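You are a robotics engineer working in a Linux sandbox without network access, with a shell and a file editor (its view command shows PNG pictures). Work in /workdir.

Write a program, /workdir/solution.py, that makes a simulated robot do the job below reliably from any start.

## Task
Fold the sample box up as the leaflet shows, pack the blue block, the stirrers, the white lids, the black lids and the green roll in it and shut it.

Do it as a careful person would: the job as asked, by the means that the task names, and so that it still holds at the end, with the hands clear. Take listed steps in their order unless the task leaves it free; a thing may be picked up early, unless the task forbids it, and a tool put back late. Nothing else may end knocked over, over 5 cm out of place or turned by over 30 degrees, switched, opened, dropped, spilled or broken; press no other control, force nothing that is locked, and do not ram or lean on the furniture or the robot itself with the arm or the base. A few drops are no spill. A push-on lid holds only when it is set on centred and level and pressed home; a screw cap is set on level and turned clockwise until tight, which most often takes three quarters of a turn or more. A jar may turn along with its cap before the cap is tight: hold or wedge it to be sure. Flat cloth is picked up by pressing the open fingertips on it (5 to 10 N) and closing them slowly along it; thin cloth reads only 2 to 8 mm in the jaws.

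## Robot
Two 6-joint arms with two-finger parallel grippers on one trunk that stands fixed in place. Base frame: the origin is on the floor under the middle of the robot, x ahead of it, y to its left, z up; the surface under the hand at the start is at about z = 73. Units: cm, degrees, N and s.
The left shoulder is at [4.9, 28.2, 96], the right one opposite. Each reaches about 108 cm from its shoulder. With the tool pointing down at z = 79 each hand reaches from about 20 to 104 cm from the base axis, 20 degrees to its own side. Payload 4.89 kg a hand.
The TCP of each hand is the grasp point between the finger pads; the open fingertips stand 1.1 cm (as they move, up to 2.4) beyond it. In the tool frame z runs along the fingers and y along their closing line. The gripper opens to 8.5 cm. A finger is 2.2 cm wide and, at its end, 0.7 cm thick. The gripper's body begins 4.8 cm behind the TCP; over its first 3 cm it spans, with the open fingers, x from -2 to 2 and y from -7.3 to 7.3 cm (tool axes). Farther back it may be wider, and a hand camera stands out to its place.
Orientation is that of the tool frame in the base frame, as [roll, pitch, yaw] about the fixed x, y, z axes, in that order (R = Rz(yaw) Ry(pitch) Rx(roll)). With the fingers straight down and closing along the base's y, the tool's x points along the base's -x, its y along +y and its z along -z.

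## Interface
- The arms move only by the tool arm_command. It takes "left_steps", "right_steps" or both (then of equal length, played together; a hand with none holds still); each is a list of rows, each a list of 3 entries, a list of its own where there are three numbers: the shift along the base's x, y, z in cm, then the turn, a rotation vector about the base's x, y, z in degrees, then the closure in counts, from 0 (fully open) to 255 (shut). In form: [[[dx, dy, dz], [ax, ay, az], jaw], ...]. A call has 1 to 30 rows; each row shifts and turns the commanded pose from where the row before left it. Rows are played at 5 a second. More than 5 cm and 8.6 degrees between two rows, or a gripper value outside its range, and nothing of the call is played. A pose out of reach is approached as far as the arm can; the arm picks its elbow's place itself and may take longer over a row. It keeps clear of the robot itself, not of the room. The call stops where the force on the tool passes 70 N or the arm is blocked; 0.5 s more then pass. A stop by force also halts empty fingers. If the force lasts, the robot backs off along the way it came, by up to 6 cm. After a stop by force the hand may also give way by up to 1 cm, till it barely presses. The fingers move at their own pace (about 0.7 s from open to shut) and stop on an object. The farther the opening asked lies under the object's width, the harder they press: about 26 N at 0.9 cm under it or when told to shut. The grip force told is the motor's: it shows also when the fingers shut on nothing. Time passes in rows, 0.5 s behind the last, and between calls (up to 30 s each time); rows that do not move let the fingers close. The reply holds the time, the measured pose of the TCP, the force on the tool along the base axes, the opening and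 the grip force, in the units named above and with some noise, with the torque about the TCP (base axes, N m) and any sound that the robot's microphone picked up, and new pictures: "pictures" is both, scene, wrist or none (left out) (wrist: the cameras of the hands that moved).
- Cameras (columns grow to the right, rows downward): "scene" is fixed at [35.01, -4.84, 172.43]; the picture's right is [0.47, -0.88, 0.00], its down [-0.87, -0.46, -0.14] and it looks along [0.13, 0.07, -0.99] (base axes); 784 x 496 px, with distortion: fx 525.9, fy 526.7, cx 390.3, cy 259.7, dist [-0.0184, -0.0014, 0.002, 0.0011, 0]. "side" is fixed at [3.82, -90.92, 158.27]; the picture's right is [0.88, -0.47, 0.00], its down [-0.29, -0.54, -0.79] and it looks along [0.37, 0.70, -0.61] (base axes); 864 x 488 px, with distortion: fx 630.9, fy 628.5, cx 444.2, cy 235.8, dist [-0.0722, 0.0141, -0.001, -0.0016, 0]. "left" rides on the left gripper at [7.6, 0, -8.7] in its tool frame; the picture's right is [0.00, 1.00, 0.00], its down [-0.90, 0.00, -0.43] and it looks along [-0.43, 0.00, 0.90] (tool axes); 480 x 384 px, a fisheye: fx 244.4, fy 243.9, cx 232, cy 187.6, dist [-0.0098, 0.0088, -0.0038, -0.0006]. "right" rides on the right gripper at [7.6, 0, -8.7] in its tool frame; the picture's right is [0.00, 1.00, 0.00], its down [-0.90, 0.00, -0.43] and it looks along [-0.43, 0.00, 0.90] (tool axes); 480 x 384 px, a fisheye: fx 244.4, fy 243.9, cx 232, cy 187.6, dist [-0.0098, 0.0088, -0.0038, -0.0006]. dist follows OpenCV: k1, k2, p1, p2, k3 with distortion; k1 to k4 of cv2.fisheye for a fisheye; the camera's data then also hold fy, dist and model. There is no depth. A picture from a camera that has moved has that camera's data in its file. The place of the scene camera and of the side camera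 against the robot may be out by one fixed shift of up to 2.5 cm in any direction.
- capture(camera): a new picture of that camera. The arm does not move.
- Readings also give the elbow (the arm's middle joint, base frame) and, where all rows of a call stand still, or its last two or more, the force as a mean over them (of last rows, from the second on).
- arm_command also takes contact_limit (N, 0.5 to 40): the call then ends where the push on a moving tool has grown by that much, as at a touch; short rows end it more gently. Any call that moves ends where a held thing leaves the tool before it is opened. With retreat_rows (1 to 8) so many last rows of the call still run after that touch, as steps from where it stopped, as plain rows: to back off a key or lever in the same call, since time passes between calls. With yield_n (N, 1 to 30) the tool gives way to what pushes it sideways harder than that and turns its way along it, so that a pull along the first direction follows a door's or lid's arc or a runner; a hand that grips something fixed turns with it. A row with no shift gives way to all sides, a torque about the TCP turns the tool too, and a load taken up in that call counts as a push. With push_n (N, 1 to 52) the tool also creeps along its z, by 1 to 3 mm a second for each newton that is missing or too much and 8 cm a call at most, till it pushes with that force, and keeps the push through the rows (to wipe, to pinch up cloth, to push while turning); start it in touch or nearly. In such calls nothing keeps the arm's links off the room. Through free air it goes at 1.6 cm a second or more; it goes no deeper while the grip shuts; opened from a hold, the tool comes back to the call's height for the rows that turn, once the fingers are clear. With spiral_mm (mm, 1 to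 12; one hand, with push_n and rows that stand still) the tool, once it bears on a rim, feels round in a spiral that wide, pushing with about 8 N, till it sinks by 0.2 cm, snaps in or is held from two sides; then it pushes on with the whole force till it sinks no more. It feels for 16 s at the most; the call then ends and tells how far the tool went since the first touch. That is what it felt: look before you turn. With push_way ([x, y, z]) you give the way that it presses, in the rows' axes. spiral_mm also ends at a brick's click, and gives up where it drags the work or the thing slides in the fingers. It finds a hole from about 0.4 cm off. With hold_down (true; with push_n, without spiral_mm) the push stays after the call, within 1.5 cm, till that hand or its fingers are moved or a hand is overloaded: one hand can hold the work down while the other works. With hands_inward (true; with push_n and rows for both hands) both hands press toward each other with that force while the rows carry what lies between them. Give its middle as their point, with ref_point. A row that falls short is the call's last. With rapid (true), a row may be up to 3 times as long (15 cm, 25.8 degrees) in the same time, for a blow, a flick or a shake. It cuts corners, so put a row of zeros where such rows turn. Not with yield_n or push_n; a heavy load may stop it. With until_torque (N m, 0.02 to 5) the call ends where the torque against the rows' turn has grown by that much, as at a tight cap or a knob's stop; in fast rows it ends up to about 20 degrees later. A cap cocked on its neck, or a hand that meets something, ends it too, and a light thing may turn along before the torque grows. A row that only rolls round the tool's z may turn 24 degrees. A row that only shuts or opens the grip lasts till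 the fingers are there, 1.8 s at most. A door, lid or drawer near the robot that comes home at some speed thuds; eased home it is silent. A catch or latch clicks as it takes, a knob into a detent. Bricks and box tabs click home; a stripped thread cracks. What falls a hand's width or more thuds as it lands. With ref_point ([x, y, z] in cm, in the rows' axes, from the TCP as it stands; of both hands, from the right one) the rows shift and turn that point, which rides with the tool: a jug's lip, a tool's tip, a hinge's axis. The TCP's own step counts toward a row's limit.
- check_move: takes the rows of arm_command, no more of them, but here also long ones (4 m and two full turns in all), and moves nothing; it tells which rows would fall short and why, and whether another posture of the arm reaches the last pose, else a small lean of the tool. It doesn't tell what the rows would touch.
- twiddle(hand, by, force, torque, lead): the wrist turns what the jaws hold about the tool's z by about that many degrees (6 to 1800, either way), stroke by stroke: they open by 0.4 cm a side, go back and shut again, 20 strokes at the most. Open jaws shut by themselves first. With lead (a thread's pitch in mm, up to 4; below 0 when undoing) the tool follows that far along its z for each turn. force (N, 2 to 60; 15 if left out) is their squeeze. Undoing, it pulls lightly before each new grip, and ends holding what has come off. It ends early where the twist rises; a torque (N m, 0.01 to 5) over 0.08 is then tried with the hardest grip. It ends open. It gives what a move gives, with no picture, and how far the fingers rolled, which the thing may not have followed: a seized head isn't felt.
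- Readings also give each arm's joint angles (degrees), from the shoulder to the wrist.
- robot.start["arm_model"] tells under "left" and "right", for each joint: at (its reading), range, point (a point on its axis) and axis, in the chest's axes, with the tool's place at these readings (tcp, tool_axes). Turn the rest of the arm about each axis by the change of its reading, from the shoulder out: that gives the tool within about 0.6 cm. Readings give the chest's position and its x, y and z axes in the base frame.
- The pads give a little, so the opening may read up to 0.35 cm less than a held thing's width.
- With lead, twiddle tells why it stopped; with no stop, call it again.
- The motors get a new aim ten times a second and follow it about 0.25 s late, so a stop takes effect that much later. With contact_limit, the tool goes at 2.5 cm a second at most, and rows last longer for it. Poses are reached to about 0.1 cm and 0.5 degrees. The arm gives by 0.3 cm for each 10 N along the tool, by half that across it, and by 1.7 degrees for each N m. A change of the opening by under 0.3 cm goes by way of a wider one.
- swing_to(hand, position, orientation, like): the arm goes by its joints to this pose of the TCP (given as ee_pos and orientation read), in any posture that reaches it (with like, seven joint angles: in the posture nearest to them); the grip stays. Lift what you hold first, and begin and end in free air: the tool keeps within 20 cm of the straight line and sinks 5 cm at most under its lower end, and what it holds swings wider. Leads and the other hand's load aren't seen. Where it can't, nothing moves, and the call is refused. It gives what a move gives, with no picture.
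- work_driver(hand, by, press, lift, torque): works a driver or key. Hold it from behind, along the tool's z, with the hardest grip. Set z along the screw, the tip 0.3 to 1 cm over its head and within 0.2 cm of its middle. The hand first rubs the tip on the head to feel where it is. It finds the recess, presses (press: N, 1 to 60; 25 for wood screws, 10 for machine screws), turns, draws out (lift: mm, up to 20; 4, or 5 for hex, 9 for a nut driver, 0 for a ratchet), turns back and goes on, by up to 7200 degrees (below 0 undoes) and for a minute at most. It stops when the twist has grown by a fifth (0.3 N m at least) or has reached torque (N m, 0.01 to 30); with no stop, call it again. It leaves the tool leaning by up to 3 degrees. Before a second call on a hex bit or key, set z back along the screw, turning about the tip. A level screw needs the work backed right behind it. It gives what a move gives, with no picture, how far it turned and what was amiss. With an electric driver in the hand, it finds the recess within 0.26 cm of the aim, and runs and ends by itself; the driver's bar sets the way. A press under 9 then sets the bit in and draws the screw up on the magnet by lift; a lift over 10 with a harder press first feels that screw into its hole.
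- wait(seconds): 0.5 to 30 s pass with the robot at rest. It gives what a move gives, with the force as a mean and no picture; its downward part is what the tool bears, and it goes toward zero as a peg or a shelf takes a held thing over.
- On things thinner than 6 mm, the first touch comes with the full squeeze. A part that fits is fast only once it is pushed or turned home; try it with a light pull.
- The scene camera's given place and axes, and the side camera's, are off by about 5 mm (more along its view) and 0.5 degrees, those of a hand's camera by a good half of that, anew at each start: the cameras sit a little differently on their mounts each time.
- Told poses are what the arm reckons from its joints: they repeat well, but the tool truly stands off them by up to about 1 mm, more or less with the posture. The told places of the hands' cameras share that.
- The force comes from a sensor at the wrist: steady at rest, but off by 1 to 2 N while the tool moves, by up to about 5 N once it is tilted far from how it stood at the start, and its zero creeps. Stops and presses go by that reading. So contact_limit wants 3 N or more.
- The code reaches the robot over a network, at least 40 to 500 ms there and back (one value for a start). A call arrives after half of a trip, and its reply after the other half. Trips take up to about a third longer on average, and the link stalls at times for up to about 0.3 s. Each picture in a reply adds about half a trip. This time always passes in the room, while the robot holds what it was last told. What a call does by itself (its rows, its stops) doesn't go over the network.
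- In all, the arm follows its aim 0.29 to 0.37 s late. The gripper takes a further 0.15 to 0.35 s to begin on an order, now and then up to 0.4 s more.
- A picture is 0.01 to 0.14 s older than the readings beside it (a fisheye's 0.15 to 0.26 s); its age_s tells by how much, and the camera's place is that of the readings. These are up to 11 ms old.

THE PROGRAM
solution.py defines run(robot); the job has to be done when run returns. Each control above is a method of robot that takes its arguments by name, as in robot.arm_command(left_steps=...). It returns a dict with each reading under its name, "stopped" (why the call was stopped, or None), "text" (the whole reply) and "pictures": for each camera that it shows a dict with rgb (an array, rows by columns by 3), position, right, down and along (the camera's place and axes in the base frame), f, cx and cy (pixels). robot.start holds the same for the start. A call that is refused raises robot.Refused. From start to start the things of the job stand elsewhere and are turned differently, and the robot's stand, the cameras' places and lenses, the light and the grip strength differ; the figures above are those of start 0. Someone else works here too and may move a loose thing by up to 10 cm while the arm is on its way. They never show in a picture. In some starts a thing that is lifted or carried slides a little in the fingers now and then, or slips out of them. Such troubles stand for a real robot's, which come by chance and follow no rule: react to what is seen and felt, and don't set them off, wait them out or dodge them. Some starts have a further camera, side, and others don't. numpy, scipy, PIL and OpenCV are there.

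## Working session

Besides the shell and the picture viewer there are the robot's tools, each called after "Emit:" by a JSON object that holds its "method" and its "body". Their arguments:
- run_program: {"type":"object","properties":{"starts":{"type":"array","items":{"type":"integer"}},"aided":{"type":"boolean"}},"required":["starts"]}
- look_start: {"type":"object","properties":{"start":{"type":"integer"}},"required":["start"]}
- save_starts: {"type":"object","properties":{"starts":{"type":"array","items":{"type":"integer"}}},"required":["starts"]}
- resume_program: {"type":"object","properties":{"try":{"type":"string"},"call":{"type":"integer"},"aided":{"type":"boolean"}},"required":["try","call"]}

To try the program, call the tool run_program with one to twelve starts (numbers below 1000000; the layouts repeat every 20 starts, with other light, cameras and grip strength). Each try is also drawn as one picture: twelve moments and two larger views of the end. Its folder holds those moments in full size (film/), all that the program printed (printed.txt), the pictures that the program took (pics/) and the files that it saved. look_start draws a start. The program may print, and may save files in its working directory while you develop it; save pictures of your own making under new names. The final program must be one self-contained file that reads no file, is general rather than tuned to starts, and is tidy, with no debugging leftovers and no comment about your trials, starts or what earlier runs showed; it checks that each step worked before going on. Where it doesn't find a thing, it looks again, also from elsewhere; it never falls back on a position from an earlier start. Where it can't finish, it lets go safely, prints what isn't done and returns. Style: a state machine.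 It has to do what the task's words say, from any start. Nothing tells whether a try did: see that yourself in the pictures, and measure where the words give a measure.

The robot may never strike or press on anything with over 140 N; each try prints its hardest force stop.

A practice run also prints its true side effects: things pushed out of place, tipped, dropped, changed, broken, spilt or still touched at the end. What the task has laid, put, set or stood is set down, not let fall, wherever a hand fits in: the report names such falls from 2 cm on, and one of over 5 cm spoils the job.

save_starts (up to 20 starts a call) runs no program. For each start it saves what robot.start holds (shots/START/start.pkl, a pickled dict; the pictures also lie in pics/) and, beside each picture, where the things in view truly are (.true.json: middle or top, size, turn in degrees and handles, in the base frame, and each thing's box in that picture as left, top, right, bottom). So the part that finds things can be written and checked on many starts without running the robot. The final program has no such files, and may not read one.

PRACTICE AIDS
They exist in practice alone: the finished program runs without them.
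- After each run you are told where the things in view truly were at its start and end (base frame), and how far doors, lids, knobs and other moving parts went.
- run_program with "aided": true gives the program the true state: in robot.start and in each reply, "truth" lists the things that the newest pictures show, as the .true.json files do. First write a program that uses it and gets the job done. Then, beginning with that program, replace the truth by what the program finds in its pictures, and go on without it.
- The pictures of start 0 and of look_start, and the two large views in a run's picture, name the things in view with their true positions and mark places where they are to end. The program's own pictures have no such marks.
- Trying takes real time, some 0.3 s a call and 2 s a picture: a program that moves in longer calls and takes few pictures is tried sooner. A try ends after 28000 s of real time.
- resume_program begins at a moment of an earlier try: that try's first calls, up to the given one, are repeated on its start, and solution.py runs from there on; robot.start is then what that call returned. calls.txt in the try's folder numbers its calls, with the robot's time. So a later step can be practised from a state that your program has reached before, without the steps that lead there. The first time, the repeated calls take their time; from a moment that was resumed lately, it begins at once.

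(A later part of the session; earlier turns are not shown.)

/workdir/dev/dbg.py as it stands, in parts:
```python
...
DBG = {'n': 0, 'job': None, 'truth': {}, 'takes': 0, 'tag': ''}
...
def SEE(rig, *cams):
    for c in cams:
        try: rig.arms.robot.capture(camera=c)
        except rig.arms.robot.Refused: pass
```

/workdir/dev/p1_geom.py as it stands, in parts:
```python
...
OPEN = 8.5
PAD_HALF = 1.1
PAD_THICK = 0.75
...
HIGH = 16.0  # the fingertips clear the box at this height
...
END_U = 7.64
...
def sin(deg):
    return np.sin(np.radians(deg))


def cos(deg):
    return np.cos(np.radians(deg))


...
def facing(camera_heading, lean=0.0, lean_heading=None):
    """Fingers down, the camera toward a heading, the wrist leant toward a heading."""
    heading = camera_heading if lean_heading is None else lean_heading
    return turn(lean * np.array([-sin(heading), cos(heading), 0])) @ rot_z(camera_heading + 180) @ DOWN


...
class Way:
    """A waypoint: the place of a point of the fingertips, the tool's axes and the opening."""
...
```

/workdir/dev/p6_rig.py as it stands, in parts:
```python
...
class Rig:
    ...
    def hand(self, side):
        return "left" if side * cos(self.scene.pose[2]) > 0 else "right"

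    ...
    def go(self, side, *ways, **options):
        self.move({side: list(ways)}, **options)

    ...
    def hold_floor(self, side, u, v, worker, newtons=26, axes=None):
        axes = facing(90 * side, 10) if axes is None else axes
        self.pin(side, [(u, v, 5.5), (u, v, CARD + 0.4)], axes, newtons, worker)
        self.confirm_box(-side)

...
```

View /workdir/pics/a.png

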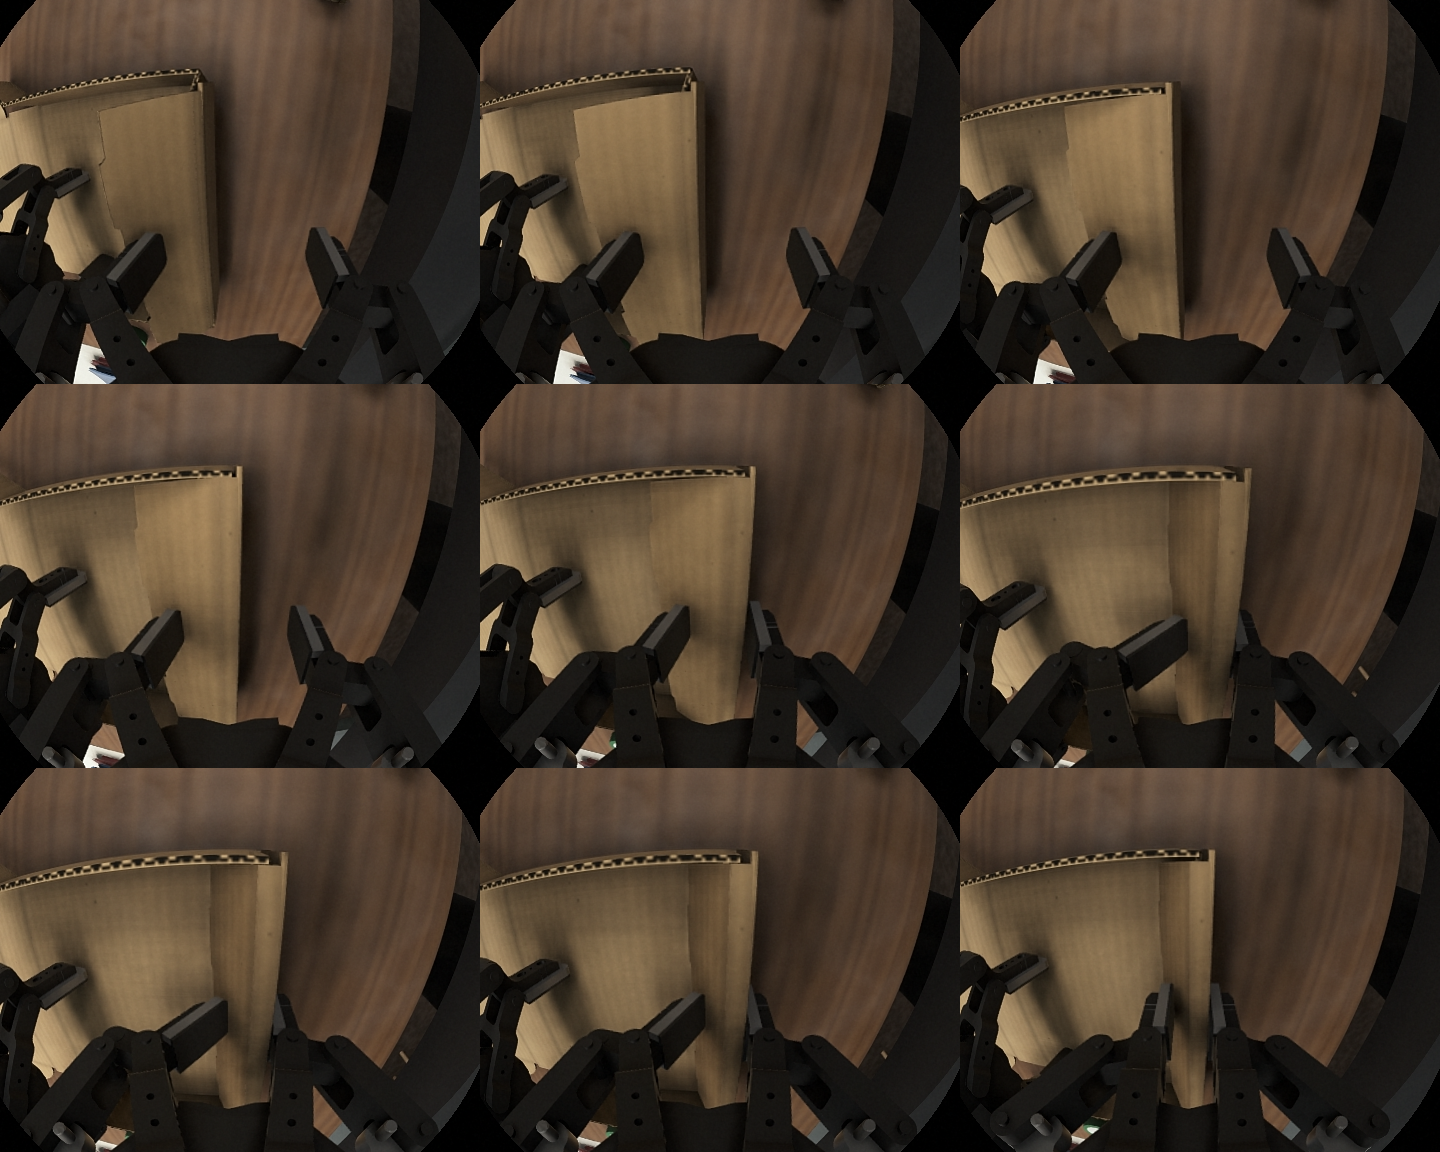

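```bash
cd /workdir && ./S 028_start1 75 125 'spot\|fit L'; echo; ./S 028_start7 77 100 'spot\|fit L'
```

```text
  [75] SEE right box[39.6, 1.0, 73.1] yaw2.0 RS=81 LS=81 RFE=86 LFE=83 RBE=-32 LBE=-33 FW=24
    fit T [39.52  0.98  2.7 ] share 0.83 err [-0.08 -0.02  0.7 ] RS=83 LS=81 FW=23
    fit T [39.52  0.97  2.73] share 0.70 err [-0.08 -0.03  0.73] RS=84 LS=81
    crease FW 20..34
    fit T [39.51  1.01  2.54] share 0.84 err [-0.09  0.01  0.54] RS=83 LS=81 FW=23
== FOLD roll the front wall over (after call 75, cpu 7)
  [76] t=151.0 | L 3.51,1.47,5.53 F-0,0,0 | R -15.12,-2.12,16.00 F0,0,-1 
  [77] t=153.7 cl | L 3.51,1.52,0.74 F-1,-0,1 
  [78] t=155.2 press | L 3.52,1.50,0.52 F-8,3,29 
  [79] SEE right box[39.6, 1.0, 73.1] yaw2.0 RS=81 LS=81 RFE=86 LFE=83 RBE=-32 LBE=-33 FW=24
    fit T [39.5   1.01  2.52] share 0.89 err [-0.1   0.01  0.52] RS=82 LS=82 FW=24
  [80] t=162.1 | l 29N | R -8.75,-1.99,7.39 F-2,-1,4 
  [81] t=166.9 | l 28N | R -6.06,-1.98,0.89 F-3,0,1 w5.45 
  [82] t=169.7 | l 30N | R -7.28,-1.99,1.33 F-0,-0,-6 w5.12 
  [83] t=171.0 | l 28N | R -7.29,-2.01,0.98 F-2,0,-4 w5.12 
  [84] t=177.9 | l 23N | R -7.39,-1.96,5.28 F-7,-1,6 w1.55 stopped in row 8 (right hand): the held thing left the tool
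  [85] t=179.2 | l 30N | R -7.04,-1.97,6.84 F-4,1,4 w0.92 
  [86] t=181.6 | l 28N | R -7.19,-1.97,4.68 F-12,-1,13 w1.04 
  [87] t=184.1 | l 28N | R -7.24,-1.97,4.65 F-12,-1,17 w0.97 
  [88] t=186.6 | l 29N | R -7.18,-1.97,4.68 F-11,-3,24 w0.88 
== CHECK_FOLD roll the front wall over (after call 88, cpu 7)
  [89] t=191.4 | L 4.76,7.62,15.86 F0,-0,0 | R 5.05,-7.60,15.67 F-0,1,-0 
  [90] SEE left box[41.2, 0.6, 73.2] yaw3.0 RS=81 LS=81 RFE=86 LFE=83 RBE=-32 LBE=-33 FW=39 IW=20
  [91] SEE right box[41.2, 0.6, 73.2] yaw3.0 RS=81 LS=81 RFE=86 LFE=83 RBE=-32 LBE=-33 FW=39 IW=20
    fit T [39.51  0.83  2.55] share 0.27 err [-1.69  0.23 -0.45] 
    fit T [39.51  0.78  2.71] share 0.29 err [-1.69  0.18 -0.29] RS=81 LS=82 FW=23
    fit T [39.54  0.79  2.66] share 0.38 err [-1.66  0.19 -0.34] RS=79 LS=85 FW=47 WT=40 IW=30
    crease FW 12..44
    fit T [41.17  0.72  3.19] share 0.55 err [-0.03  0.12  0.19] FW=43
    fit T [41.18  0.71  3.2 ] share 0.69 err [-0.02  0.11  0.2 ] RS=83 LS=81 FW=25
    fit T [41.17  0.72  3.18] share 0.80 err [-0.03  0.12  0.18] RS=83 LS=81 FW=38 WT=37 IW=27
    crease FW 38..42
    crease WT 36..38
    crease IW 28..30
    fit T [41.18  0.71  3.2 ] share 0.81 err [-0.02  0.11  0.2 ] RS=83 LS=80 FW=35 WT=37 IW=29
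== FOLD roll the front wall over (after call 91, cpu 9)
  [92] t=197.6 | L 3.42,1.52,5.53 F0,0,0 | R -15.05,-2.08,15.99 F-1,-0,-0 
  [93] t=200.2 cl | L 3.47,1.49,0.76 F-1,0,1 
  [94] t=201.8 press | L 3.47,1.45,0.52 F-8,3,29 
  [95] SEE right box[41.2, 0.6, 73.1] yaw3.0 RS=81 LS=81 LFE=83 RBE=-32 LBE=-33 FW=39 WT=44 IW=20
    fit T [41.2   0.73  3.21] share 0.98 err [-0.    0.13  0.21] RS=83 LS=81 FW=38 WT=36 IW=30
  [96] t=208.8 | l 30N | R -8.92,-2.01,7.23 F-0,-0,0 
  [97] t=212.5 | l 30N | R -6.25,-1.98,1.45 F-8,0,18 w5.08 
  [98] t=215.2 | l 30N | R -7.35,-2.01,1.36 F-0,3,0 w4.89 
  [99] t=216.6 | l 30N | R -7.43,-2.02,1.27 F-3,0,7 w4.96 
  [100] t=224.7 | l 29N | R -7.11,-2.09,7.14 F-3,-1,4 w0.97 
  [101] t=227.0 | l 28N | R -7.25,-2.09,4.90 F-9,-4,13 w1.12 
  [102] t=229.5 | l 28N | R -7.33,-2.11,4.70 F-10,-3,13 w0.97 
  [103] t=232.1 | l 29N | R -7.31,-2.10,4.67 F-11,-4,17 w0.84 
== CHECK_FOLD roll the front wall over (after call 103, cpu 10)
  [104] t=236.8 | L 4.79,7.57,15.80 F0,-0,0 | R 5.03,-7.57,16.00 F-0,0,0 
  [105] SEE left box[42.6, 0.2, 73.1] yaw3.0 RS=81 LS=81 RFE=86 LFE=83 RBE=-32 LBE=-33 WT=44 IW=20
  [106] SEE right box[42.6, 0.2, 73.1] yaw3.0 RS=81 LS=81 RFE=86 LFE=83 RBE=-32 LBE=-33 WT=44 IW=20
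    fit T [41.24  0.37  3.07] share 0.30 err [-1.36  0.17  0.07] 
    fit T [41.28  0.31  3.23] share 0.42 err [-1.32  0.11  0.23] RS=82 LS=84 FW=41 WT=42 IW=34
    fit T [41.28  0.29  3.27] share 0.46 err [-1.32  0.09  0.27] RS=82 LS=85 FW=47 WT=40 IW=30
    crease FW 14..44
    fit T [42.65  0.21  3.69] share 0.49 err [0.05 0.01 0.69] FW=43
    fit T [42.65  0.24  3.6 ] share 0.75 err [0.05 0.04 0.6 ] RS=83 LS=81 FW=35 WT=39 IW=30
    fit T [42.64  0.22  3.64] share 0.73 err [0.04 0.02 0.64] RS=84 LS=80 FW=39 WT=37 IW=28
    crease FW 34..40
    crease WT 38..42
    crease IW 30..34
    fit T [42.65  0.24  3.59] share 0.75 err [0.05 0.04 0.59] RS=84 LS=81 FW=35 WT=39 IW=31
== FOLD roll the front wall over (after call 106, cpu 12)
  [107] t=242.9 | L 3.53,1.46,5.48 F-0,-0,-0 | R -15.03,-2.08,15.99 F-1,-0,0 
  [108] t=245.6 cl | L 3.50,1.47,0.68 F-0,1,0 
  [109] t=247.1 press | L 3.53,1.48,0.51 F-8,2,31 
  [110] SEE right box[42.6, 0.2, 73.1] yaw3.0 RS=81 LS=81 LFE=83 RBE=-32 LBE=-33 FW=40 WT=44 IW=20
    fit T [42.68  0.26  3.54] share 0.98 err [0.08 0.06 0.54] RS=83 LS=81 FW=38 WT=39 IW=31
  [111] t=254.2 | l 30N | R -8.85,-2.11,7.19 F-1,-0,0 
  [112] t=258.6 | l 29N | R -6.27,-2.08,1.41 F-8,-3,18 w5.12 
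  [113] t=262.2 | l 29N | R -7.27,-2.08,1.45 F-1,0,-0 w4.89 
  [114] t=263.5 | l 29N | R -7.33,-2.06,1.40 F-4,-2,7 w4.89 
  [115] t=270.7 | l 30N | R -7.48,-2.08,3.44 F-3,0,-2 w3.88 stopped in row 7 (right hand): the held thing left the tool
  [116] t=271.7 | l 27N | R -7.42,-2.02,5.80 F-13,0,20 w1.96 stopped in row 3 (right hand): the held thing left the tool
  [117] t=272.6 | l 29N | R -6.80,-2.01,6.58 F-7,-0,11 w1.72 
  [118] t=275.0 | l 29N | R -7.10,-2.00,4.54 F-18,-2,24 w2.11 
  [119] t=277.5 | l 30N | R -7.08,-2.01,4.53 F-17,-2,27 w2.00 
  [120] t=280.0 | l 30N | R -7.05,-2.01,4.54 F-18,-3,33 w1.88 
== CHECK_FOLD roll the front wall over (after call 120, cpu 12)
  [121] t=285.6 | L 4.80,7.57,15.77 F0,0,0 | R 5.35,-7.43,15.07 F-0,0,1 
  [122] SEE left box[44.9, -0.1, 73.2] yaw4.0 RS=81 LS=82 RFE=86 LFE=83 RBE=-32 LBE=-33 WT=55 IW=-3
  [123] SEE right box[44.9, -0.1, 73.2] yaw4.0 RS=81 LS=82 RFE=86 LFE=83 RBE=-32 LBE=-33 WT=55 IW=-3
    fit T [42.69 -0.05  3.71] share 0.28 err [-2.21  0.05 -0.29] 
    fit T [42.7  -0.01  3.61] share 0.27 err [-2.2   0.09 -0.39] RS=84 LS=81 FW=35 WT=39 IW=31
    fit T [42.72 -0.03  3.66] share 0.33 err [-2.18  0.07 -0.34] RS=83 LS=83 FW=48 WT=42 IW=32
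    crease FW 14..46
    fit T [44.93 -0.07  4.27] share 0.57 err [0.03 0.03 0.27] FW=45
    fit T [44.96 -0.05  4.23] share 0.78 err [0.06 0.05 0.23] RS=84 LS=82 FW=38 WT=37 IW=29
    fit T [44.95 -0.06  4.24] share 0.76 err [0.05 0.04 0.24] RS=83 LS=82 FW=42 WT=36 IW=26
    crease FW 36..42
    crease WT 36..40
    crease IW 28..30
    fit T [44.96 -0.06  4.24] share 0.78 err [0.06 0.04 0.24] RS=84 LS=83 FW=39 WT=36 IW=27
== FOLD roll the front wall over (after call 123, cpu 14)
  [124] t=291.6 | L 3.51,1.48,5.46 F-0,1,-0 | R -15.09,-2.00,16.03 F0,-0,-1 
  [125] t=294.3 cl | L 3.48,1.52,0.69 F0,1,0 

  [77] SEE right box[66.7, -0.5, 73.1] yaw-179.0 RS=80 LS=80 RFE=84 LFE=83 RBE=-30 LBE=-30
    fit T [  66.65   -0.67 -179.52] share 0.76 err [-0.05 -0.17 -0.52] RS=79 LS=84 FW=28
    fit T [  66.64   -0.7  -179.62] share 0.64 err [-0.06 -0.2  -0.62] RS=79 LS=83
    crease FW 22..40
    fit T [  66.74   -0.55 -179.04] share 0.80 err [ 0.04 -0.05 -0.04] RS=81 LS=84 FW=27
== FOLD roll the front wall over (after call 77, cpu 6)
  [78] t=159.2 | L -15.04,-2.02,15.94 F1,0,-1 | R 3.52,1.58,5.55 F0,-0,-0 
  [79] t=161.9 cl | R 3.49,1.61,0.76 F1,-0,0 
  [80] t=163.4 press | R 3.47,1.57,0.53 F7,5,29 
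  [81] SEE left box[66.7, -0.5, 73.1] yaw-179.0 RS=80 LS=80 RFE=84 LFE=83 RBE=-30 LBE=-30 FW=28
    fit T [  66.7    -0.53 -179.1 ] share 0.81 err [-0.   -0.03 -0.1 ] RS=78 LS=80 FW=26
  [82] t=170.3 | L -8.83,-1.93,7.42 F-1,0,4 w8.60 | r 31N 
  [83] t=174.7 | L -6.13,-1.93,1.09 F-2,1,8 w4.24 | r 31N 
  [84] t=177.4 | L -7.00,-1.91,1.80 F8,-2,12 w1.88 | r 30N 
  [85] t=178.7 | L -7.02,-1.90,1.80 F9,-1,22 w1.88 | r 30N 
  [86] t=183.8 | L -6.97,-1.97,6.96 F0,-0,0 w0.00 | r 30N 
  [87] t=186.1 | L -6.95,-1.90,5.01 F3,-3,12 w0.00 | r 30N 
  [88] t=188.6 | L -6.96,-1.90,4.99 F3,-2,15 w0.00 | r 30N 
  [89] t=191.1 | L -6.97,-1.90,4.98 F4,-3,18 w0.00 | r 30N 
== CHECK_FOLD roll the front wall over (after call 89, cpu 6)
  [90] t=195.8 | L 4.91,-7.38,15.86 F1,0,-0 | R 5.11,7.61,15.50 F-0,-0,1 
  [91] SEE left box[66.8, -0.5, 73.1] yaw-179.0 RS=80 LS=81 RFE=84 LFE=83 RBE=-30 LBE=-30 WT=55 IW=41
  [92] SEE right box[66.8, -0.5, 73.1] yaw-179.0 RS=80 LS=81 RFE=84 LFE=83 RBE=-30 LBE=-30 WT=55 IW=41
    fit T [  66.82   -0.52 -179.13] share 0.60 err [ 0.02 -0.02 -0.13] 
    fit T [  66.8    -0.49 -179.06] share 0.65 err [ 0.    0.01 -0.06] RS=85 LS=84 FW=27
    fit T [  66.8    -0.52 -179.14] share 0.79 err [ 0.   -0.02 -0.14] RS=84 LS=85 FW=48 WT=44 IW=34
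    crease FW 16..50
    fit T [  66.94   -0.52 -179.12] share 0.77 err [ 0.14 -0.02 -0.12] FW=41
    fit T [  66.83   -0.5  -179.09] share 0.64 err [ 0.03  0.   -0.09] RS=85 LS=84 FW=27
    fit T [  66.83   -0.53 -179.16] share 0.77 err [ 0.03 -0.03 -0.16] RS=84 LS=84 FW=48 WT=44 IW=34
    crease FW 48..54
    crease WT 44..68
    crease IW 34..120
    fit T [  66.84   -0.53 -179.16] share 0.79 err [ 0.04 -0.03 -0.16] RS=83 LS=85 FW=47 WT=44 IW=34
== FOLD roll the front wall over (after call 92, cpu 8)
  [93] t=201.4 | L -15.01,-2.07,15.95 F1,-0,0 | R 3.47,1.53,5.51 F0,-0,0 
  [94] t=204.1 cl | R 3.44,1.51,0.80 F0,-0,0 
  [95] t=205.6 press | R 3.43,1.49,0.54 F7,5,29 
  [96] SEE left box[66.8, -0.5, 73.1] yaw-179.0 RS=80 LS=81 LFE=83 RBE=-30 LBE=-30 FW=48 WT=55 IW=41
    fit T [  66.78   -0.49 -178.99] share 0.63 err [-0.02  0.01  0.01] RS=80 LS=83 FW=49 WT=45 IW=35
  [97] t=212.6 | L -8.84,-2.00,7.21 F0,-1,-0 | r 29N 
  [98] t=215.9 | L -6.25,-1.98,2.71 F-1,0,-4 w4.32 | r 30N stopped in row 14 (left hand): the held thing left the tool
  [99] t=217.4 | L -6.57,-1.98,2.10 F-5,-2,20 w4.48 | r 29N 
  [100] t=220.2 | L -7.48,-1.95,1.98 F-2,-2,4 w4.28 | r 29N 
```

```bash
cd /workdir && for s in 4 13 10 17; do n=$(grep -m1 "FOLD roll the front" runs/028_start$s/log.txt | sed 's/.*call \([0-9]*\),.*/\1/'); echo "-- $s $n"; ./S 028_start$s $((n+5)) $((n+14)) 'spot\|fit \|crease'; done
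```

```text
-- 4 75
  [80] t=166.5 | l 30N | R -8.67,-1.84,7.38 F-2,1,5 
  [81] t=170.3 | l 30N | R -5.87,-1.85,0.72 F2,0,2 w4.03 
  [82] t=173.1 | l 31N | R -7.04,-1.89,0.87 F7,1,-10 w0.91 
  [83] t=174.4 | l 30N | R -7.06,-1.88,0.71 F4,-0,-2 w0.91 
  [84] t=178.2 | l 30N | R -6.88,-1.81,7.01 F-1,0,0 w0.00 
  [85] t=180.6 | l 29N | R -6.82,-1.84,5.03 F-1,-3,12 w0.00 heard: click, click
== CHECK_FOLD roll the front wall over (after call 85, cpu 7)
  [86] t=185.4 | L 4.77,7.59,15.85 F0,-0,0 | R 5.09,-7.29,16.04 F-1,0,-0 
  [87] SEE left box[42.9, 1.2, 73.1] yaw0.0 RBE=-32 LBE=-32 WT=82 IW=98
  [88] SEE right box[42.9, 1.2, 73.1] yaw0.0 RBE=-32 LBE=-32 WT=82 IW=98
== FOLD fold the right back ear in (after call 88, cpu 8)
  [89] t=190.2 | L -0.02,2.22,5.56 F1,0,1 | R 9.09,-16.74,16.00 F-0,0,0 w5.04 
-- 13 90
  [95] t=213.0 | L -8.80,2.11,7.37 F-1,0,4 | r 29N 
  [96] t=217.0 | L -5.93,2.08,0.76 F3,1,3 w4.07 | r 30N 
  [97] t=219.9 | L -7.38,2.12,0.99 F1,1,-9 w0.93 | r 30N 
  [98] t=221.5 | L -7.38,2.12,0.71 F-4,1,-2 w0.93 | r 29N 
  [99] t=225.5 | L -7.02,2.07,7.02 F-0,0,-0 w0.00 | r 29N 
  [100] t=228.1 | L -6.91,2.10,5.05 F-2,-0,13 w0.00 | r 28N heard: click, click
== CHECK_FOLD roll the front wall over (after call 100, cpu 8)
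  [101] t=233.1 | L 4.98,7.63,15.96 F-0,-0,-0 | R 4.92,-7.56,15.73 F-1,1,0 
  [102] SEE left box[54.3, 5.9, 73.1] yaw-34.0 RBE=-34 LBE=-30 WT=81 IW=98
  [103] SEE right box[54.3, 5.9, 73.1] yaw-34.0 RBE=-34 LBE=-30 WT=81 IW=98
== FOLD fold the right back ear in (after call 103, cpu 9)
  [104] t=238.7 | L -0.02,2.24,5.57 F0,0,-0 | R 9.16,-16.83,16.04 F-0,0,0 w5.03 
-- 10 60
  [65] t=140.6 | l 29N | R -8.79,-1.96,7.37 F-2,0,5 
  [66] t=144.3 | l 29N | R -5.88,-1.96,0.86 F2,-0,5 w4.12 
  [67] t=147.0 | l 30N | R -7.18,-2.04,0.85 F4,-1,-9 w0.92 
  [68] t=148.3 | l 31N | R -7.21,-2.02,0.65 F1,-0,-0 w0.92 
  [69] t=151.6 | l 31N | R -6.98,-2.00,7.05 F0,-0,0 w0.00 
  [70] t=154.0 | l 31N | R -6.92,-2.05,4.94 F-0,-3,12 w0.00 heard: click, click
== CHECK_FOLD roll the front wall over (after call 70, cpu 6)
  [71] t=158.7 | L 4.74,7.66,15.87 F-0,-0,-0 | R 4.98,-7.53,15.99 F-0,0,0 
  [72] SEE left box[39.6, 6.2, 73.1] yaw0.0 RBE=-32 LBE=-32 WT=81 IW=98
  [73] SEE right box[39.6, 6.2, 73.1] yaw0.0 RBE=-32 LBE=-32 WT=81 IW=98
== FOLD fold the right back ear in (after call 73, cpu 7)
  [74] t=163.3 | L -0.02,2.23,5.58 F-0,0,-0 | R 9.13,-16.80,15.92 F-0,-0,0 w4.99 
-- 17 75
  [80] t=165.0 | l 29N | R -8.91,-2.02,7.42 F-1,0,4 
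  [81] t=168.8 | l 28N | R -5.92,-2.08,0.71 F3,0,2 w4.07 
  [82] t=171.5 | l 31N | R -7.12,-2.10,0.84 F10,3,-10 w0.93 
  [83] t=172.8 | l 30N | R -7.12,-2.10,0.72 F8,-1,-3 w0.93 
  [84] t=176.7 | l 30N | R -7.04,-2.08,7.03 F-0,-0,-0 w0.00 
  [85] t=179.1 | l 30N | R -7.02,-2.10,5.02 F-0,-3,12 w0.00 heard: click, click
== CHECK_FOLD roll the front wall over (after call 85, cpu 7)
  [86] t=183.8 | L 4.87,7.60,15.90 F0,-1,-0 | R 4.95,-7.64,15.98 F0,-0,-0 
  [87] SEE left box[40.5, 11.3, 73.1] yaw-1.0 RBE=-32 LBE=-32 WT=81 IW=98
  [88] SEE right box[40.5, 11.3, 73.1] yaw-1.0 RBE=-32 LBE=-32 WT=81 IW=98
== FOLD fold the right back ear in (after call 88, cpu 8)
  [89] t=188.7 | L -0.00,2.16,5.50 F0,-0,1 | R 9.02,-16.72,16.00 F-0,0,-0 w5.03 
```

```bash
cd /workdir && cat > dev/e10.py <<'EOF'

def roll_front(rig):
    side, camera = rig.front_side, np.sign(rig.toward_robot - 90)
    def behind(inward, z, width=OPEN, turned=0, step=1.2):
        reach = PAD_HALF * sin(turned) + (width / 2 + PAD_THICK) * cos(turned)
        return Way([inward - END_U - reach, 2 * side, z], facing((90 + camera * turned) * side), width, step)
    def astride(inward, z, width, step=0.8, rest=0):
        return Way([inward - END_U, 2 * side, z], facing(90 * side), width, step, rest=rest)
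    if rig.scene.angles.get("wall top"):
        lead = [behind(-6.5, HIGH, step=4.0), behind(-6.5, 6.2, step=3.0), behind(0.2, 6.2), behind(2.2, 5.8), behind(3.6, 5.0)]
    else:
        lead = [behind(-10.6, HIGH, 0, 80, 4.0), behind(-10.4, 1.4, 0, 80, 2.5),
                *[behind(-10.2 * cos(a) - 0.1, 10.2 * sin(a) - 2.2 + a / 100, 0, min(80, 140 - 1.8 * a), 1.5) for a in range(22, 78, 11)],
                behind(-2.0, 8.8, step=1.5), *[behind(0.1 + 4.3 * sin(a), 4.9 + 4.0 * cos(a) + a / 200) for a in range(0, 91, 15)]]
    rig.hold_floor(-side, 3.5, 1.5, lead[0], 30, facing(0, 18))
    DBG['verbose'] = True
    down = [behind(4.3, 3.6, step=0.7), behind(4.3, 3.3, 6.3, step=0.6), behind(4.3, 3.0, 4.0, step=0.6)]
    arc = [astride(w / 2 - 0.2, z, w, 0.25, 1) for w, z in ((3.4, 2.5), (2.8, 2.05), (2.3, 1.8), (1.7, 1.9), (1.1, 2.2))]
    W = rig.hand(side)
    stepwise = STEPWISE
    if stepwise:
        for ways in (lead[1:-2], lead[-2:], down[:1], down[1:], *[[a] for a in arc], [astride(0.35, 2.3, 0.0, 0.2, rest=3)]):
            rig.go(side, *ways); SEE(rig, W)
    else:
        rig.go(side, *lead[1:], *down)
        rig.go(side, *arc, astride(0.35, 2.3, 0.0, 0.2, rest=3)); SEE(rig, W)
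    rig.go(side, astride(0.35, 1.6, 0.0, 0.3, rest=1)); SEE(rig, W)
    rig.go(side, astride(0.35, 1.8, 3.7, rest=3), astride(0.35, 7, 3.7, 2.5), astride(0.7, 7, 0, rest=3)); SEE(rig, W)
    rig.go(side, astride(0.7, 5.6, 0), astride(0.7, 4.5, 0, 0.3, rest=2)); SEE(rig, W)
    raise SystemExit
STEPWISE = True
EOF
./B 028_start1:75 028_start7:77 028_start1:91 028_start7:92 +e10
```

```text
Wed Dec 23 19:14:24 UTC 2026
```

Emit:
{"method": "resume_program", "body": {"try": "028_start1", "call": 75, "aided": true}}

```text
start 1: the program ran to its end; ended at 186 s after 33 calls; force stops 0; side effects: sample box is still touched; sample box roll is still touched; picture: runs/031_start1/film.png
truly, at the start (base frame, cm): sample box middle [39.4, 0.8, 73.1], turned -87.0 degrees; blue block middle [57.9, 25.8, 73.8], turned 37.0 degrees; sample box inside top [39.6, 0.8, 73.3], turned -87.0 degrees; stirrers middle [24.6, -20.5, 73.8], turned -88.0 degrees; white lids middle [36.1, 24.6, 73.8], turned -102.0 degrees; black lids middle [51.7, -21.9, 73.8], turned 9.0 degrees; green roll middle [44.0, 21.0, 73.8], turned -144.0 degrees; sample box right lid wing middle [59.8, -9.0, 73.1], turned to 0.0 degrees (shut 90.0, open 0.0); sample box right back ear middle [50.0, -10.6, 73.1], turned to 0.0 degrees (shut 90.0, open 0.0); folded blue t-shirt middle [43.1, 50.8, 75.9], turned -89.0 degrees; sample box left lid wing middle [58.6, 12.9, 73.1], turned to 0.0 degrees (shut 90.0, open 0.0); leaflet middle [68.6, -46.5, 86.3], turned -90.0 degrees; folded red t-shirt middle [43.8, 51.1, 73.9], turned -91.0 degrees; brass thumb nut middle [42.7, -40.7, 79.9], turned -90.0 degrees; sample box left back ear middle [48.7, 13.4, 73.1], turned to 0.0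 degrees (shut 90.0, open 0.0); sample box lid middle [58.9, 1.9, 73.1], turned to 0.0 degrees (shut 90.0, open 0.0)
truly, at the end (base frame, cm): sample box middle [39.6, 0.9, 73.1], turned -88.0 degrees; blue block middle [57.9, 25.8, 73.8], turned 37.0 degrees; sample box inside top [39.8, 0.9, 73.3], turned -88.0 degrees; stirrers middle [24.6, -20.5, 73.8], turned -88.0 degrees; white lids middle [36.1, 24.6, 73.8], turned -102.0 degrees; black lids middle [51.7, -21.9, 73.8], turned 9.0 degrees; green roll middle [44.0, 23.0, 73.8], turned -144.0 degrees; sample box wall top middle [32.3, 0.6, 77.9], turned to 82.3 degrees (shut 90.0, open 0.0); sample box inner wall middle [32.7, 0.7, 75.6], turned to 96.8 degrees (shut 90.0, open 0.0); sample box front wall middle [32.0, 0.6, 75.5], turned to 89.9 degrees (shut 90.0, open 0.0); sample box back wall middle [49.7, 1.3, 73.1], turned to 0.2 degrees (shut 90.0, open 0.0); sample box right front ear middle [32.6, -6.1, 75.5], turned to 89.6 degrees (shut 90.0, open 0.0); sample box left side middle [39.3, 10.6, 75.5], turned to 89.2 degrees (shut 90.0, open 0.0); sample box left front ear middle [32.1, 7.4, 75.5], turned to 89.6 degrees (shut 90.0, open 0.0); sample box left back ear middle [48.7, 12.4, 75.5], turned to -33.3 degrees (shut 90.0, open 0.0); sample box right side middle [40.0, -8.7, 75.5], turned to 89.7 degrees (shut 90.0, open 0.0)
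truly, parts that move: sample box right lid wing turns from 90 (shut) to 0 (open) degrees: 0 at the start, 0 to 0 on the way, 0 at the end; sample box right back ear turns from 90 (shut) to 0 (open) degrees: 0 at the start, -31.8 to 0 on the way, -31.8 at the end; sample box left lid wing turns from 90 (shut) to 0 (open) degrees: 0 at the start, 0 to 0 on the way, 0 at the end; sample box left back ear turns from 90 (shut) to 0 (open) degrees: 0 at the start, -33.4 to 0 on the way, -33.3 at the end; sample box lid turns from 90 (shut) to 0 (open) degrees: 0 at the start, -0.1 to 0 on the way, -0.1 at the end; sample box left side turns from 90 (shut) to 0 (open) degrees: 81 at the start, 80.9 to 90.9 on the way, 89.2 at the end; sample box right side turns from 90 (shut) to 0 (open) degrees: 80.6 at the start, 80.6 to 91.6 on the way, 89.7 at the end; sample box left front ear turns from 90 (shut) to 0 (open) degrees: 83.4 at the start, 83.4 to 107.1 on the way, 89.6 at the end
```

```bash
cd /workdir && ./S 031_start1 78 120 'arm_x\|::XX' | sed 's/ :: .*//; s/box\[.*yaw[-0-9.]*//'
```

```text
  [78] t=150.6 | L 3.54,1.51,5.54 F-0,1,0 | R -19.55,-2.02,16.08 F0,0,-0 w0.00 
  [79] t=153.2 cl | L 3.52,1.52,0.73 F-0,1,0 
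  [80] t=154.8 press | L 3.53,1.49,0.50 F-8,3,29 
  [81] SEE right  RS=81 LS=81 RFE=86 LFE=83 RBE=-32 LBE=-33 FW=24
    fit T [39.51  1.02  2.52] share 1.00 err [-0.09  0.02  0.52] RS=83 LS=82 FW=24
  [82] t=161.7 | l 28N | R -8.76,-1.98,7.33 F-2,0,4 
  [83] SEE right  RS=81 LS=81 RFE=106 LFE=107 LBE=-33 FW=93 WT=33 IW=14
  [84] t=162.9 | l 28N | R -8.10,-1.96,5.65 F0,-1,8 w8.60 
  [85] SEE right  RS=82 LS=82 RFE=106 LFE=105 LBE=-33 FW=92 WT=61 IW=14
  [86] t=164.3 | l 28N | R -8.23,-1.97,3.79 F1,-1,5 w8.64 
  [87] SEE right  RS=92 LS=91 RFE=96 LFE=94 LBE=-33 FW=91 WT=97 IW=12
  [88] t=165.9 | l 30N | R -5.97,-1.95,3.22 F0,-0,4 w4.07 
  [89] SEE right  RS=92 LS=91 RFE=93 LFE=92 LBE=-33 FW=90 WT=98 IW=25
  [90] t=167.3 | l 31N | R -6.00,-1.95,2.88 F0,-2,8 w3.56 
  [91] SEE right  RS=92 LS=91 RFE=92 LFE=92 LBE=-33 FW=91 WT=99 IW=34
  [92] t=168.8 | l 31N | R -6.19,-1.95,2.36 F2,1,-1 w2.93 stopped in row 3 (right hand): the held thing left the tool
  [93] t=169.7 | l 31N | R -6.31,-1.96,2.24 F3,2,4 w2.84 
  [94] SEE right  RS=92 LS=91 RFE=91 LFE=90 LBE=-33 FW=90 WT=98 IW=45
  [95] t=171.9 | l 31N | R -6.57,-2.02,1.83 F5,1,-1 w2.39 
  [96] SEE right  LBE=-33 FW=89 WT=97 IW=57
  [97] t=173.4 | l 31N | R -6.68,-2.03,1.81 F9,1,-0 w2.11 
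  [98] SEE right  LBE=-33 FW=89 WT=96 IW=62
  [99] t=175.5 | l 29N | R -7.02,-2.05,2.00 F9,1,-6 w1.44 
  [100] SEE right  LBE=-33 FW=89 WT=74 IW=96
  [101] t=177.5 | l 28N | R -7.20,-2.07,2.03 F4,1,-7 w0.92 
  [102] SEE right  LBE=-33 FW=90 WT=71 IW=109
  [103] t=179.1 | l 30N | R -7.20,-2.07,2.01 F0,-3,15 w0.97 
  [104] SEE right  LBE=-33 FW=90 WT=71 IW=109
  [105] t=183.6 | l 30N | R -6.98,-2.09,7.04 F-1,0,-0 w0.00 
  [106] SEE right  LBE=-33 FW=90 WT=77 IW=102
  [107] t=186.2 | l 30N | R -6.90,-2.09,5.08 F-1,-2,14 w0.00 heard: click, click
  [108] SEE right  LBE=-33 FW=90 WT=82 IW=97
== END t=186.2 calls 108 cpu 1
```

```bash
cd /workdir && sed -i 's/^STEPWISE = True/STEPWISE = False/' dev/e10.py && ./B 028_start1:75 028_start7:77 028_start1:91 028_start7:92 +e10
```

```text
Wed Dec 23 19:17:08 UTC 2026
```

Emit:
{"method": "resume_program", "body": {"try": "028_start7", "call": 77, "aided": true}}

```text
start 7: the program ran to its end; ended at 187 s after 17 calls; force stops 0; side effects: sample box is still touched; sample box inner is still touched; picture: runs/032_start7/film.png
truly, at the start (base frame, cm): sample box middle [66.3, -0.8, 73.1], turned 89.0 degrees; blue block middle [68.5, 20.9, 73.8], turned -132.0 degrees; sample box inside top [66.1, -0.8, 73.3], turned 89.0 degrees; stirrers middle [51.4, -21.8, 73.8], turned -169.0 degrees; white lids middle [43.9, 20.6, 73.8], turned 157.0 degrees; black lids middle [63.4, -23.8, 73.8], turned 20.0 degrees; green roll middle [52.2, 19.7, 73.8], turned 37.0 degrees; brass thumb nut middle [57.7, -45.7, 79.9], turned -90.0 degrees; folded blue t-shirt middle [58.1, 45.8, 75.9], turned -89.0 degrees; folded red t-shirt middle [58.8, 46.1, 73.9], turned -91.0 degrees; rusty wheel middle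 [49.7, -34.5, 74.1], turned -90.0 degrees; sample box left side middle [66.1, -12.8, 73.1], turned to 0.0 degrees (shut 90.0, open 0.0); yellow bridge middle [57.7, -51.5, 78.6], turned -90.0 degrees; sample box left back ear middle [56.2, -12.6, 73.1], turned to 0.0 degrees (shut 90.0, open 0.0); sample box left front ear middle [76.4, -12.9, 73.1], turned to -0.0 degrees (shut 90.0, open 0.0); new wheel middle [57.7, -51.5, 76.9], turned -90.0 degrees
truly, at the end (base frame, cm): sample box middle [66.8, -0.5, 73.1], turned 91.0 degrees; blue block middle [68.4, 22.0, 73.8], turned -133.0 degrees; sample box inside top [66.6, -0.5, 73.3], turned 91.0 degrees; stirrers middle [51.4, -21.8, 73.8], turned -169.0 degrees; white lids middle [43.9, 20.6, 73.8], turned 157.0 degrees; black lids middle [63.4, -23.8, 73.8], turned 20.0 degrees; green roll middle [52.2, 19.7, 73.8], turned 37.0 degrees; sample box inner wall middle [75.1, -0.3, 77.6], turned to 51.8 degrees (shut 90.0, open 0.0); sample box wall top middle [77.5, -0.2, 76.9], turned to 70.3 degrees (shut 90.0, open 0.0); sample box front wall middle [76.1, -0.3, 74.9], turned to 46.4 degrees (shut 90.0, open 0.0); sample box back wall middle [56.8, -0.7, 73.1], turned to 0.2 degrees (shut 90.0, open 0.0); sample box right front ear middle [74.0, 6.4, 75.5], turned to 89.6 degrees (shut 90.0, open 0.0); sample box left side middle [67.0, -10.1, 75.5], turned to 90.3 degrees (shut 90.0, open 0.0); sample box left front ear middle [74.3, -7.0, 75.5], turned to 88.5 degrees (shut 90.0, open 0.0); sample box left back ear middle [57.4, -11.7, 75.5], turned to -30.5 degrees (shut 90.0, open 0.0); sample box right side middle [66.6, 9.2, 75.5], turned to 90.1 degrees (shut 90.0, open 0.0)
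truly, parts that move: sample box left side turns from 90 (shut) to 0 (open) degrees: 0 at the start, 0 to 90.3 on the way, 90.3 at the end; sample box left back ear turns from 90 (shut) to 0 (open) degrees: 0 at the start, -30.5 to 0 on the way, -30.5 at the end; sample box left front ear turns from 90 (shut) to 0 (open) degrees: -0 at the start, -0 to 107.3 on the way, 88.5 at the end; sample box right side turns from 90 (shut) to 0 (open) degrees: 80.3 at the start, 80.2 to 90.1 on the way, 90.1 at the end; sample box right back ear turns from 90 (shut) to 0 (open) degrees: -30.4 at the start, -30.4 to -30.4 on the way, -30.4 at the end; sample box back wall turns from 90 (shut) to 0 (open) degrees: 0 at the start, 0 to 0.2 on the way, 0.2 at the end; sample box right front ear turns from 90 (shut) to 0 (open) degrees: 83.9 at the start, 83.9 to 107.6 on the way, 89.6 at the end; sample box right lid wing turns from 90 (shut) to 0 (open) degrees: -0 at the start, -0 to -0 on the way, -0 at the end
```

```bash
cd /workdir && ./S 032_start7 80 120 | sed 's/ :: .*//; s/box\[.*yaw[-0-9.]*//'; sed -i 's/^STEPWISE = False/STEPWISE = True/' dev/e10.py && ./B 028_start1:75 028_start7:77 028_start1:91 028_start7:92 +e10
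```

```text
  [80] t=159.0 | L -19.45,-2.12,16.01 F1,-0,0 w0.00 | R 3.53,1.57,5.57 F0,0,-0 
  [81] t=161.6 cl | R 3.50,1.56,0.74 F0,-0,0 
  [82] t=163.2 press | R 3.47,1.56,0.52 F5,2,28 
  [83] SEE left  RS=80 LS=80 RFE=84 LFE=83 RBE=-30 LBE=-30 FW=28
    fit T [  66.64   -0.55 -179.06] share 0.78 err [-0.06 -0.05 -0.06] RS=82 LS=81 FW=25
  [84] t=170.1 | L -8.86,-1.90,7.44 F-1,-1,4 | r 31N 
  [85] t=172.7 | L -6.17,-1.92,3.27 F-0,0,3 w4.16 | r 31N 
  [86] t=175.0 | L -6.81,-1.89,2.37 F-4,1,-2 w2.24 | r 31N stopped in row 9 (left hand): the held thing left the tool
  [87] t=177.8 | L -7.14,-1.89,2.56 F3,2,5 w1.68 | r 30N 
  [88] SEE left  LBE=-30 FW=89 WT=92 IW=70
  [89] t=179.5 | L -7.16,-1.90,2.57 F7,0,17 w1.68 | r 30N 
  [90] SEE left  LBE=-30 FW=89 WT=91 IW=70
  [91] t=184.8 | L -7.02,-2.00,7.09 F-0,0,1 w0.00 | r 31N 
  [92] SEE left  RS=80 LS=81 RFE=84 LFE=83 LBE=-30 FW=50 WT=55 IW=39
  [93] t=187.3 | L -6.99,-1.95,5.02 F2,-2,11 w0.00 | r 30N 
  [94] SEE left  RS=90 LS=90 RFE=90 LFE=88 LBE=-30 FW=46 WT=70 IW=52
== END t=187.3 calls 94 cpu 1
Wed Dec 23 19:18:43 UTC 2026
```

Emit:
{"method": "resume_program", "body": {"try": "028_start7", "call": 92, "aided": true}}

```text
start 7: the program ran to its end; ended at 237 s after 34 calls; force stops 0; side effects: sample box is still touched; sample box roll is still touched; picture: runs/033_start7/film.png
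truly, at the start (base frame, cm): sample box middle [66.3, -0.8, 73.1], turned 89.0 degrees; blue block middle [68.5, 20.9, 73.8], turned -132.0 degrees; sample box inside top [66.1, -0.8, 73.3], turned 89.0 degrees; stirrers middle [51.4, -21.8, 73.8], turned -169.0 degrees; white lids middle [43.9, 20.6, 73.8], turned 157.0 degrees; black lids middle [63.4, -23.8, 73.8], turned 20.0 degrees; green roll middle [52.2, 19.7, 73.8], turned 37.0 degrees; brass thumb nut middle [57.7, -45.7, 79.9], turned -90.0 degrees; folded blue t-shirt middle [58.1, 45.8, 75.9], turned -89.0 degrees; folded red t-shirt middle [58.8, 46.1, 73.9], turned -91.0 degrees; rusty wheel middle [49.7, -34.5, 74.1], turned -90.0 degrees; sample box left side middle [66.1, -12.8, 73.1], turned to 0.0 degrees (shut 90.0, open 0.0); yellow bridge middle [57.7, -51.5, 78.6], turned -90.0 degrees; sample box left back ear middle [56.2, -12.6, 73.1], turned to 0.0 degrees (shut 90.0, open 0.0); sample box left front ear middle [76.4, -12.9, 73.1], turned to -0.0 degrees (shut 90.0, open 0.0); new wheel middle [57.7, -51.5, 76.9], turned -90.0 degrees
truly, at the end (base frame, cm): sample box middle [66.9, -0.4, 73.1], turned 91.0 degrees; blue block middle [68.4, 22.0, 73.8], turned -133.0 degrees; sample box inside top [66.8, -0.4, 73.3], turned 91.0 degrees; stirrers middle [51.4, -21.8, 73.8], turned -169.0 degrees; white lids middle [43.9, 20.6, 73.8], turned 157.0 degrees; black lids middle [63.4, -23.8, 73.8], turned 20.0 degrees; green roll middle [52.2, 19.7, 73.8], turned 37.0 degrees; sample box wall top middle [74.3, -0.3, 77.9], turned to 81.0 degrees (shut 90.0, open 0.0); sample box inner wall middle [73.9, -0.3, 75.6], turned to 98.0 degrees (shut 90.0, open 0.0); sample box front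 wall middle [74.6, -0.2, 75.5], turned to 89.4 degrees (shut 90.0, open 0.0); sample box back wall middle [56.9, -0.6, 73.2], turned to 0.5 degrees (shut 90.0, open 0.0); sample box right front ear middle [74.1, 6.5, 75.6], turned to 89.6 degrees (shut 90.0, open 0.0); sample box left side middle [67.1, -10.1, 75.5], turned to 88.8 degrees (shut 90.0, open 0.0); sample box left front ear middle [74.4, -7.0, 75.6], turned to 89.6 degrees (shut 90.0, open 0.0); sample box left back ear middle [57.6, -11.6, 75.5], turned to -30.5 degrees (shut 90.0, open 0.0); sample box right side middle [66.7, 9.3, 75.5], turned to 88.8 degrees (shut 90.0, open 0.0)
truly, parts that move: sample box left side turns from 90 (shut) to 0 (open) degrees: 0 at the start, 0 to 91.1 on the way, 88.8 at the end; sample box left back ear turns from 90 (shut) to 0 (open) degrees: 0 at the start, -30.5 to 0 on the way, -30.5 at the end; sample box left front ear turns from 90 (shut) to 0 (open) degrees: -0 at the start, -0 to 107.2 on the way, 89.6 at the end; sample box right side turns from 90 (shut) to 0 (open) degrees: 80.3 at the start, 80.2 to 91.7 on the way, 88.8 at the end; sample box right back ear turns from 90 (shut) to 0 (open) degrees: -30.4 at the start, -30.4 to -30.3 on the way, -30.3 at the end; sample box back wall turns from 90 (shut) to 0 (open) degrees: 0 at the start, 0 to 0.8 on the way, 0.5 at the end; sample box right front ear turns from 90 (shut) to 0 (open) degrees: 83.9 at the start, 83.9 to 107.5 on the way, 89.6 at the end; sample box right lid wing turns from 90 (shut) to 0 (open) degrees: -0 at the start, -0 to -0 on the way, -0 at the end
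```

```bash
cd /workdir; ./S 033_start7 93 140 | sed 's/ :: .*//; s/box\[.*yaw[-0-9.]*//'
```

```text
  [93] SEE left  RS=80 LS=81 RFE=84 LFE=83 RBE=-30 LBE=-30 WT=55 IW=41
  [94] SEE right  RS=80 LS=81 RFE=84 LFE=83 RBE=-30 LBE=-30 WT=55 IW=41
== FOLD roll the front wall over (after call 94, cpu 0)
  [95] t=200.3 | L -19.17,-2.00,15.98 F1,0,-0 | R 3.44,1.49,5.53 F1,0,0 
  [96] t=203.0 cl | R 3.42,1.51,0.75 F0,0,0 
  [97] t=204.5 press | R 3.43,1.47,0.53 F7,5,30 
  [98] SEE left  RS=80 LS=81 RFE=84 LFE=83 RBE=-30 LBE=-30 FW=48 IW=41
    fit T [  66.82   -0.51 -179.25] share 0.74 err [ 0.02 -0.01 -0.25] RS=77 LS=84 FW=44 WT=43 IW=34
  [99] t=207.5 | L -12.35,-2.00,6.24 F0,-0,0 | r 29N 
  [100] SEE left  RS=80 LS=81 RFE=84 LFE=83 LBE=-30 FW=53 WT=56 IW=41
  [101] t=209.1 | L -8.99,-2.00,5.19 F0,1,4 | r 29N 
  [102] SEE left  RS=83 LS=83 RFE=105 LFE=104 LBE=-30 FW=78 WT=58 IW=43
  [103] t=210.6 | L -8.24,-2.03,3.65 F0,0,2 | r 29N 
  [104] SEE left  RS=92 LS=91 RFE=96 LFE=94 LBE=-30 FW=80 WT=70 IW=51
  [105] t=212.3 | L -6.12,-2.01,3.17 F-1,-0,2 w4.08 | r 29N 
  [106] SEE left  RS=87 LS=87 RFE=89 LFE=89 LBE=-30 FW=86 WT=66 IW=60
  [107] t=214.3 | L -6.16,-2.00,2.56 F0,0,2 w3.48 | r 29N 
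  [108] SEE left  RS=88 LS=88 RFE=92 LFE=92 LBE=-30 FW=89 WT=74 IW=60
  [109] t=216.4 | L -6.52,-2.02,2.31 F-2,0,5 w2.60 | r 29N 
  [110] SEE left  RS=88 LS=88 RFE=93 LFE=93 LBE=-30 FW=91 WT=81 IW=66
  [111] t=217.8 | L -6.73,-2.01,2.08 F-1,-0,0 w2.24 | r 28N stopped in row 3 (left hand): the held thing left the tool
  [112] t=219.3 | L -6.82,-1.99,2.07 F-1,-1,4 w2.16 | r 29N 
  [113] SEE left  LBE=-30 FW=89 WT=87 IW=70
  [114] t=221.7 | L -6.98,-1.98,1.91 F-1,-2,0 w1.88 | r 29N stopped in row 3 (left hand): the held thing left the tool
  [115] t=223.2 | L -6.97,-1.98,1.92 F-2,-0,0 w1.84 | r 29N 
  [116] SEE left  LBE=-30 FW=89 WT=87 IW=76
  [117] t=225.3 | L -7.15,-1.96,2.12 F4,-0,-2 w1.56 | r 29N 
  [118] SEE left  tilt1 LBE=-30 FW=89 WT=78 IW=90
  [119] t=228.0 | L -7.39,-2.02,2.20 F-3,1,-3 w0.92 | r 31N 
  [120] SEE left  tilt1 LBE=-30 FW=90 WT=71 IW=110
  [121] t=229.8 | L -7.44,-2.00,2.04 F-1,-2,3 w0.96 | r 29N 
  [122] SEE left  LBE=-30 FW=90 WT=71 IW=109
  [123] t=234.2 | L -6.91,-1.96,7.11 F1,0,-0 w0.00 | r 30N 
  [124] SEE left  LBE=-30 FW=90 WT=75 IW=104
  [125] t=236.6 | L -6.94,-1.95,5.02 F2,-1,7 w0.00 | r 29N heard: click, click
  [126] SEE left  LBE=-30 FW=89 WT=81 IW=98
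== END t=236.6 calls 126 cpu 1
```

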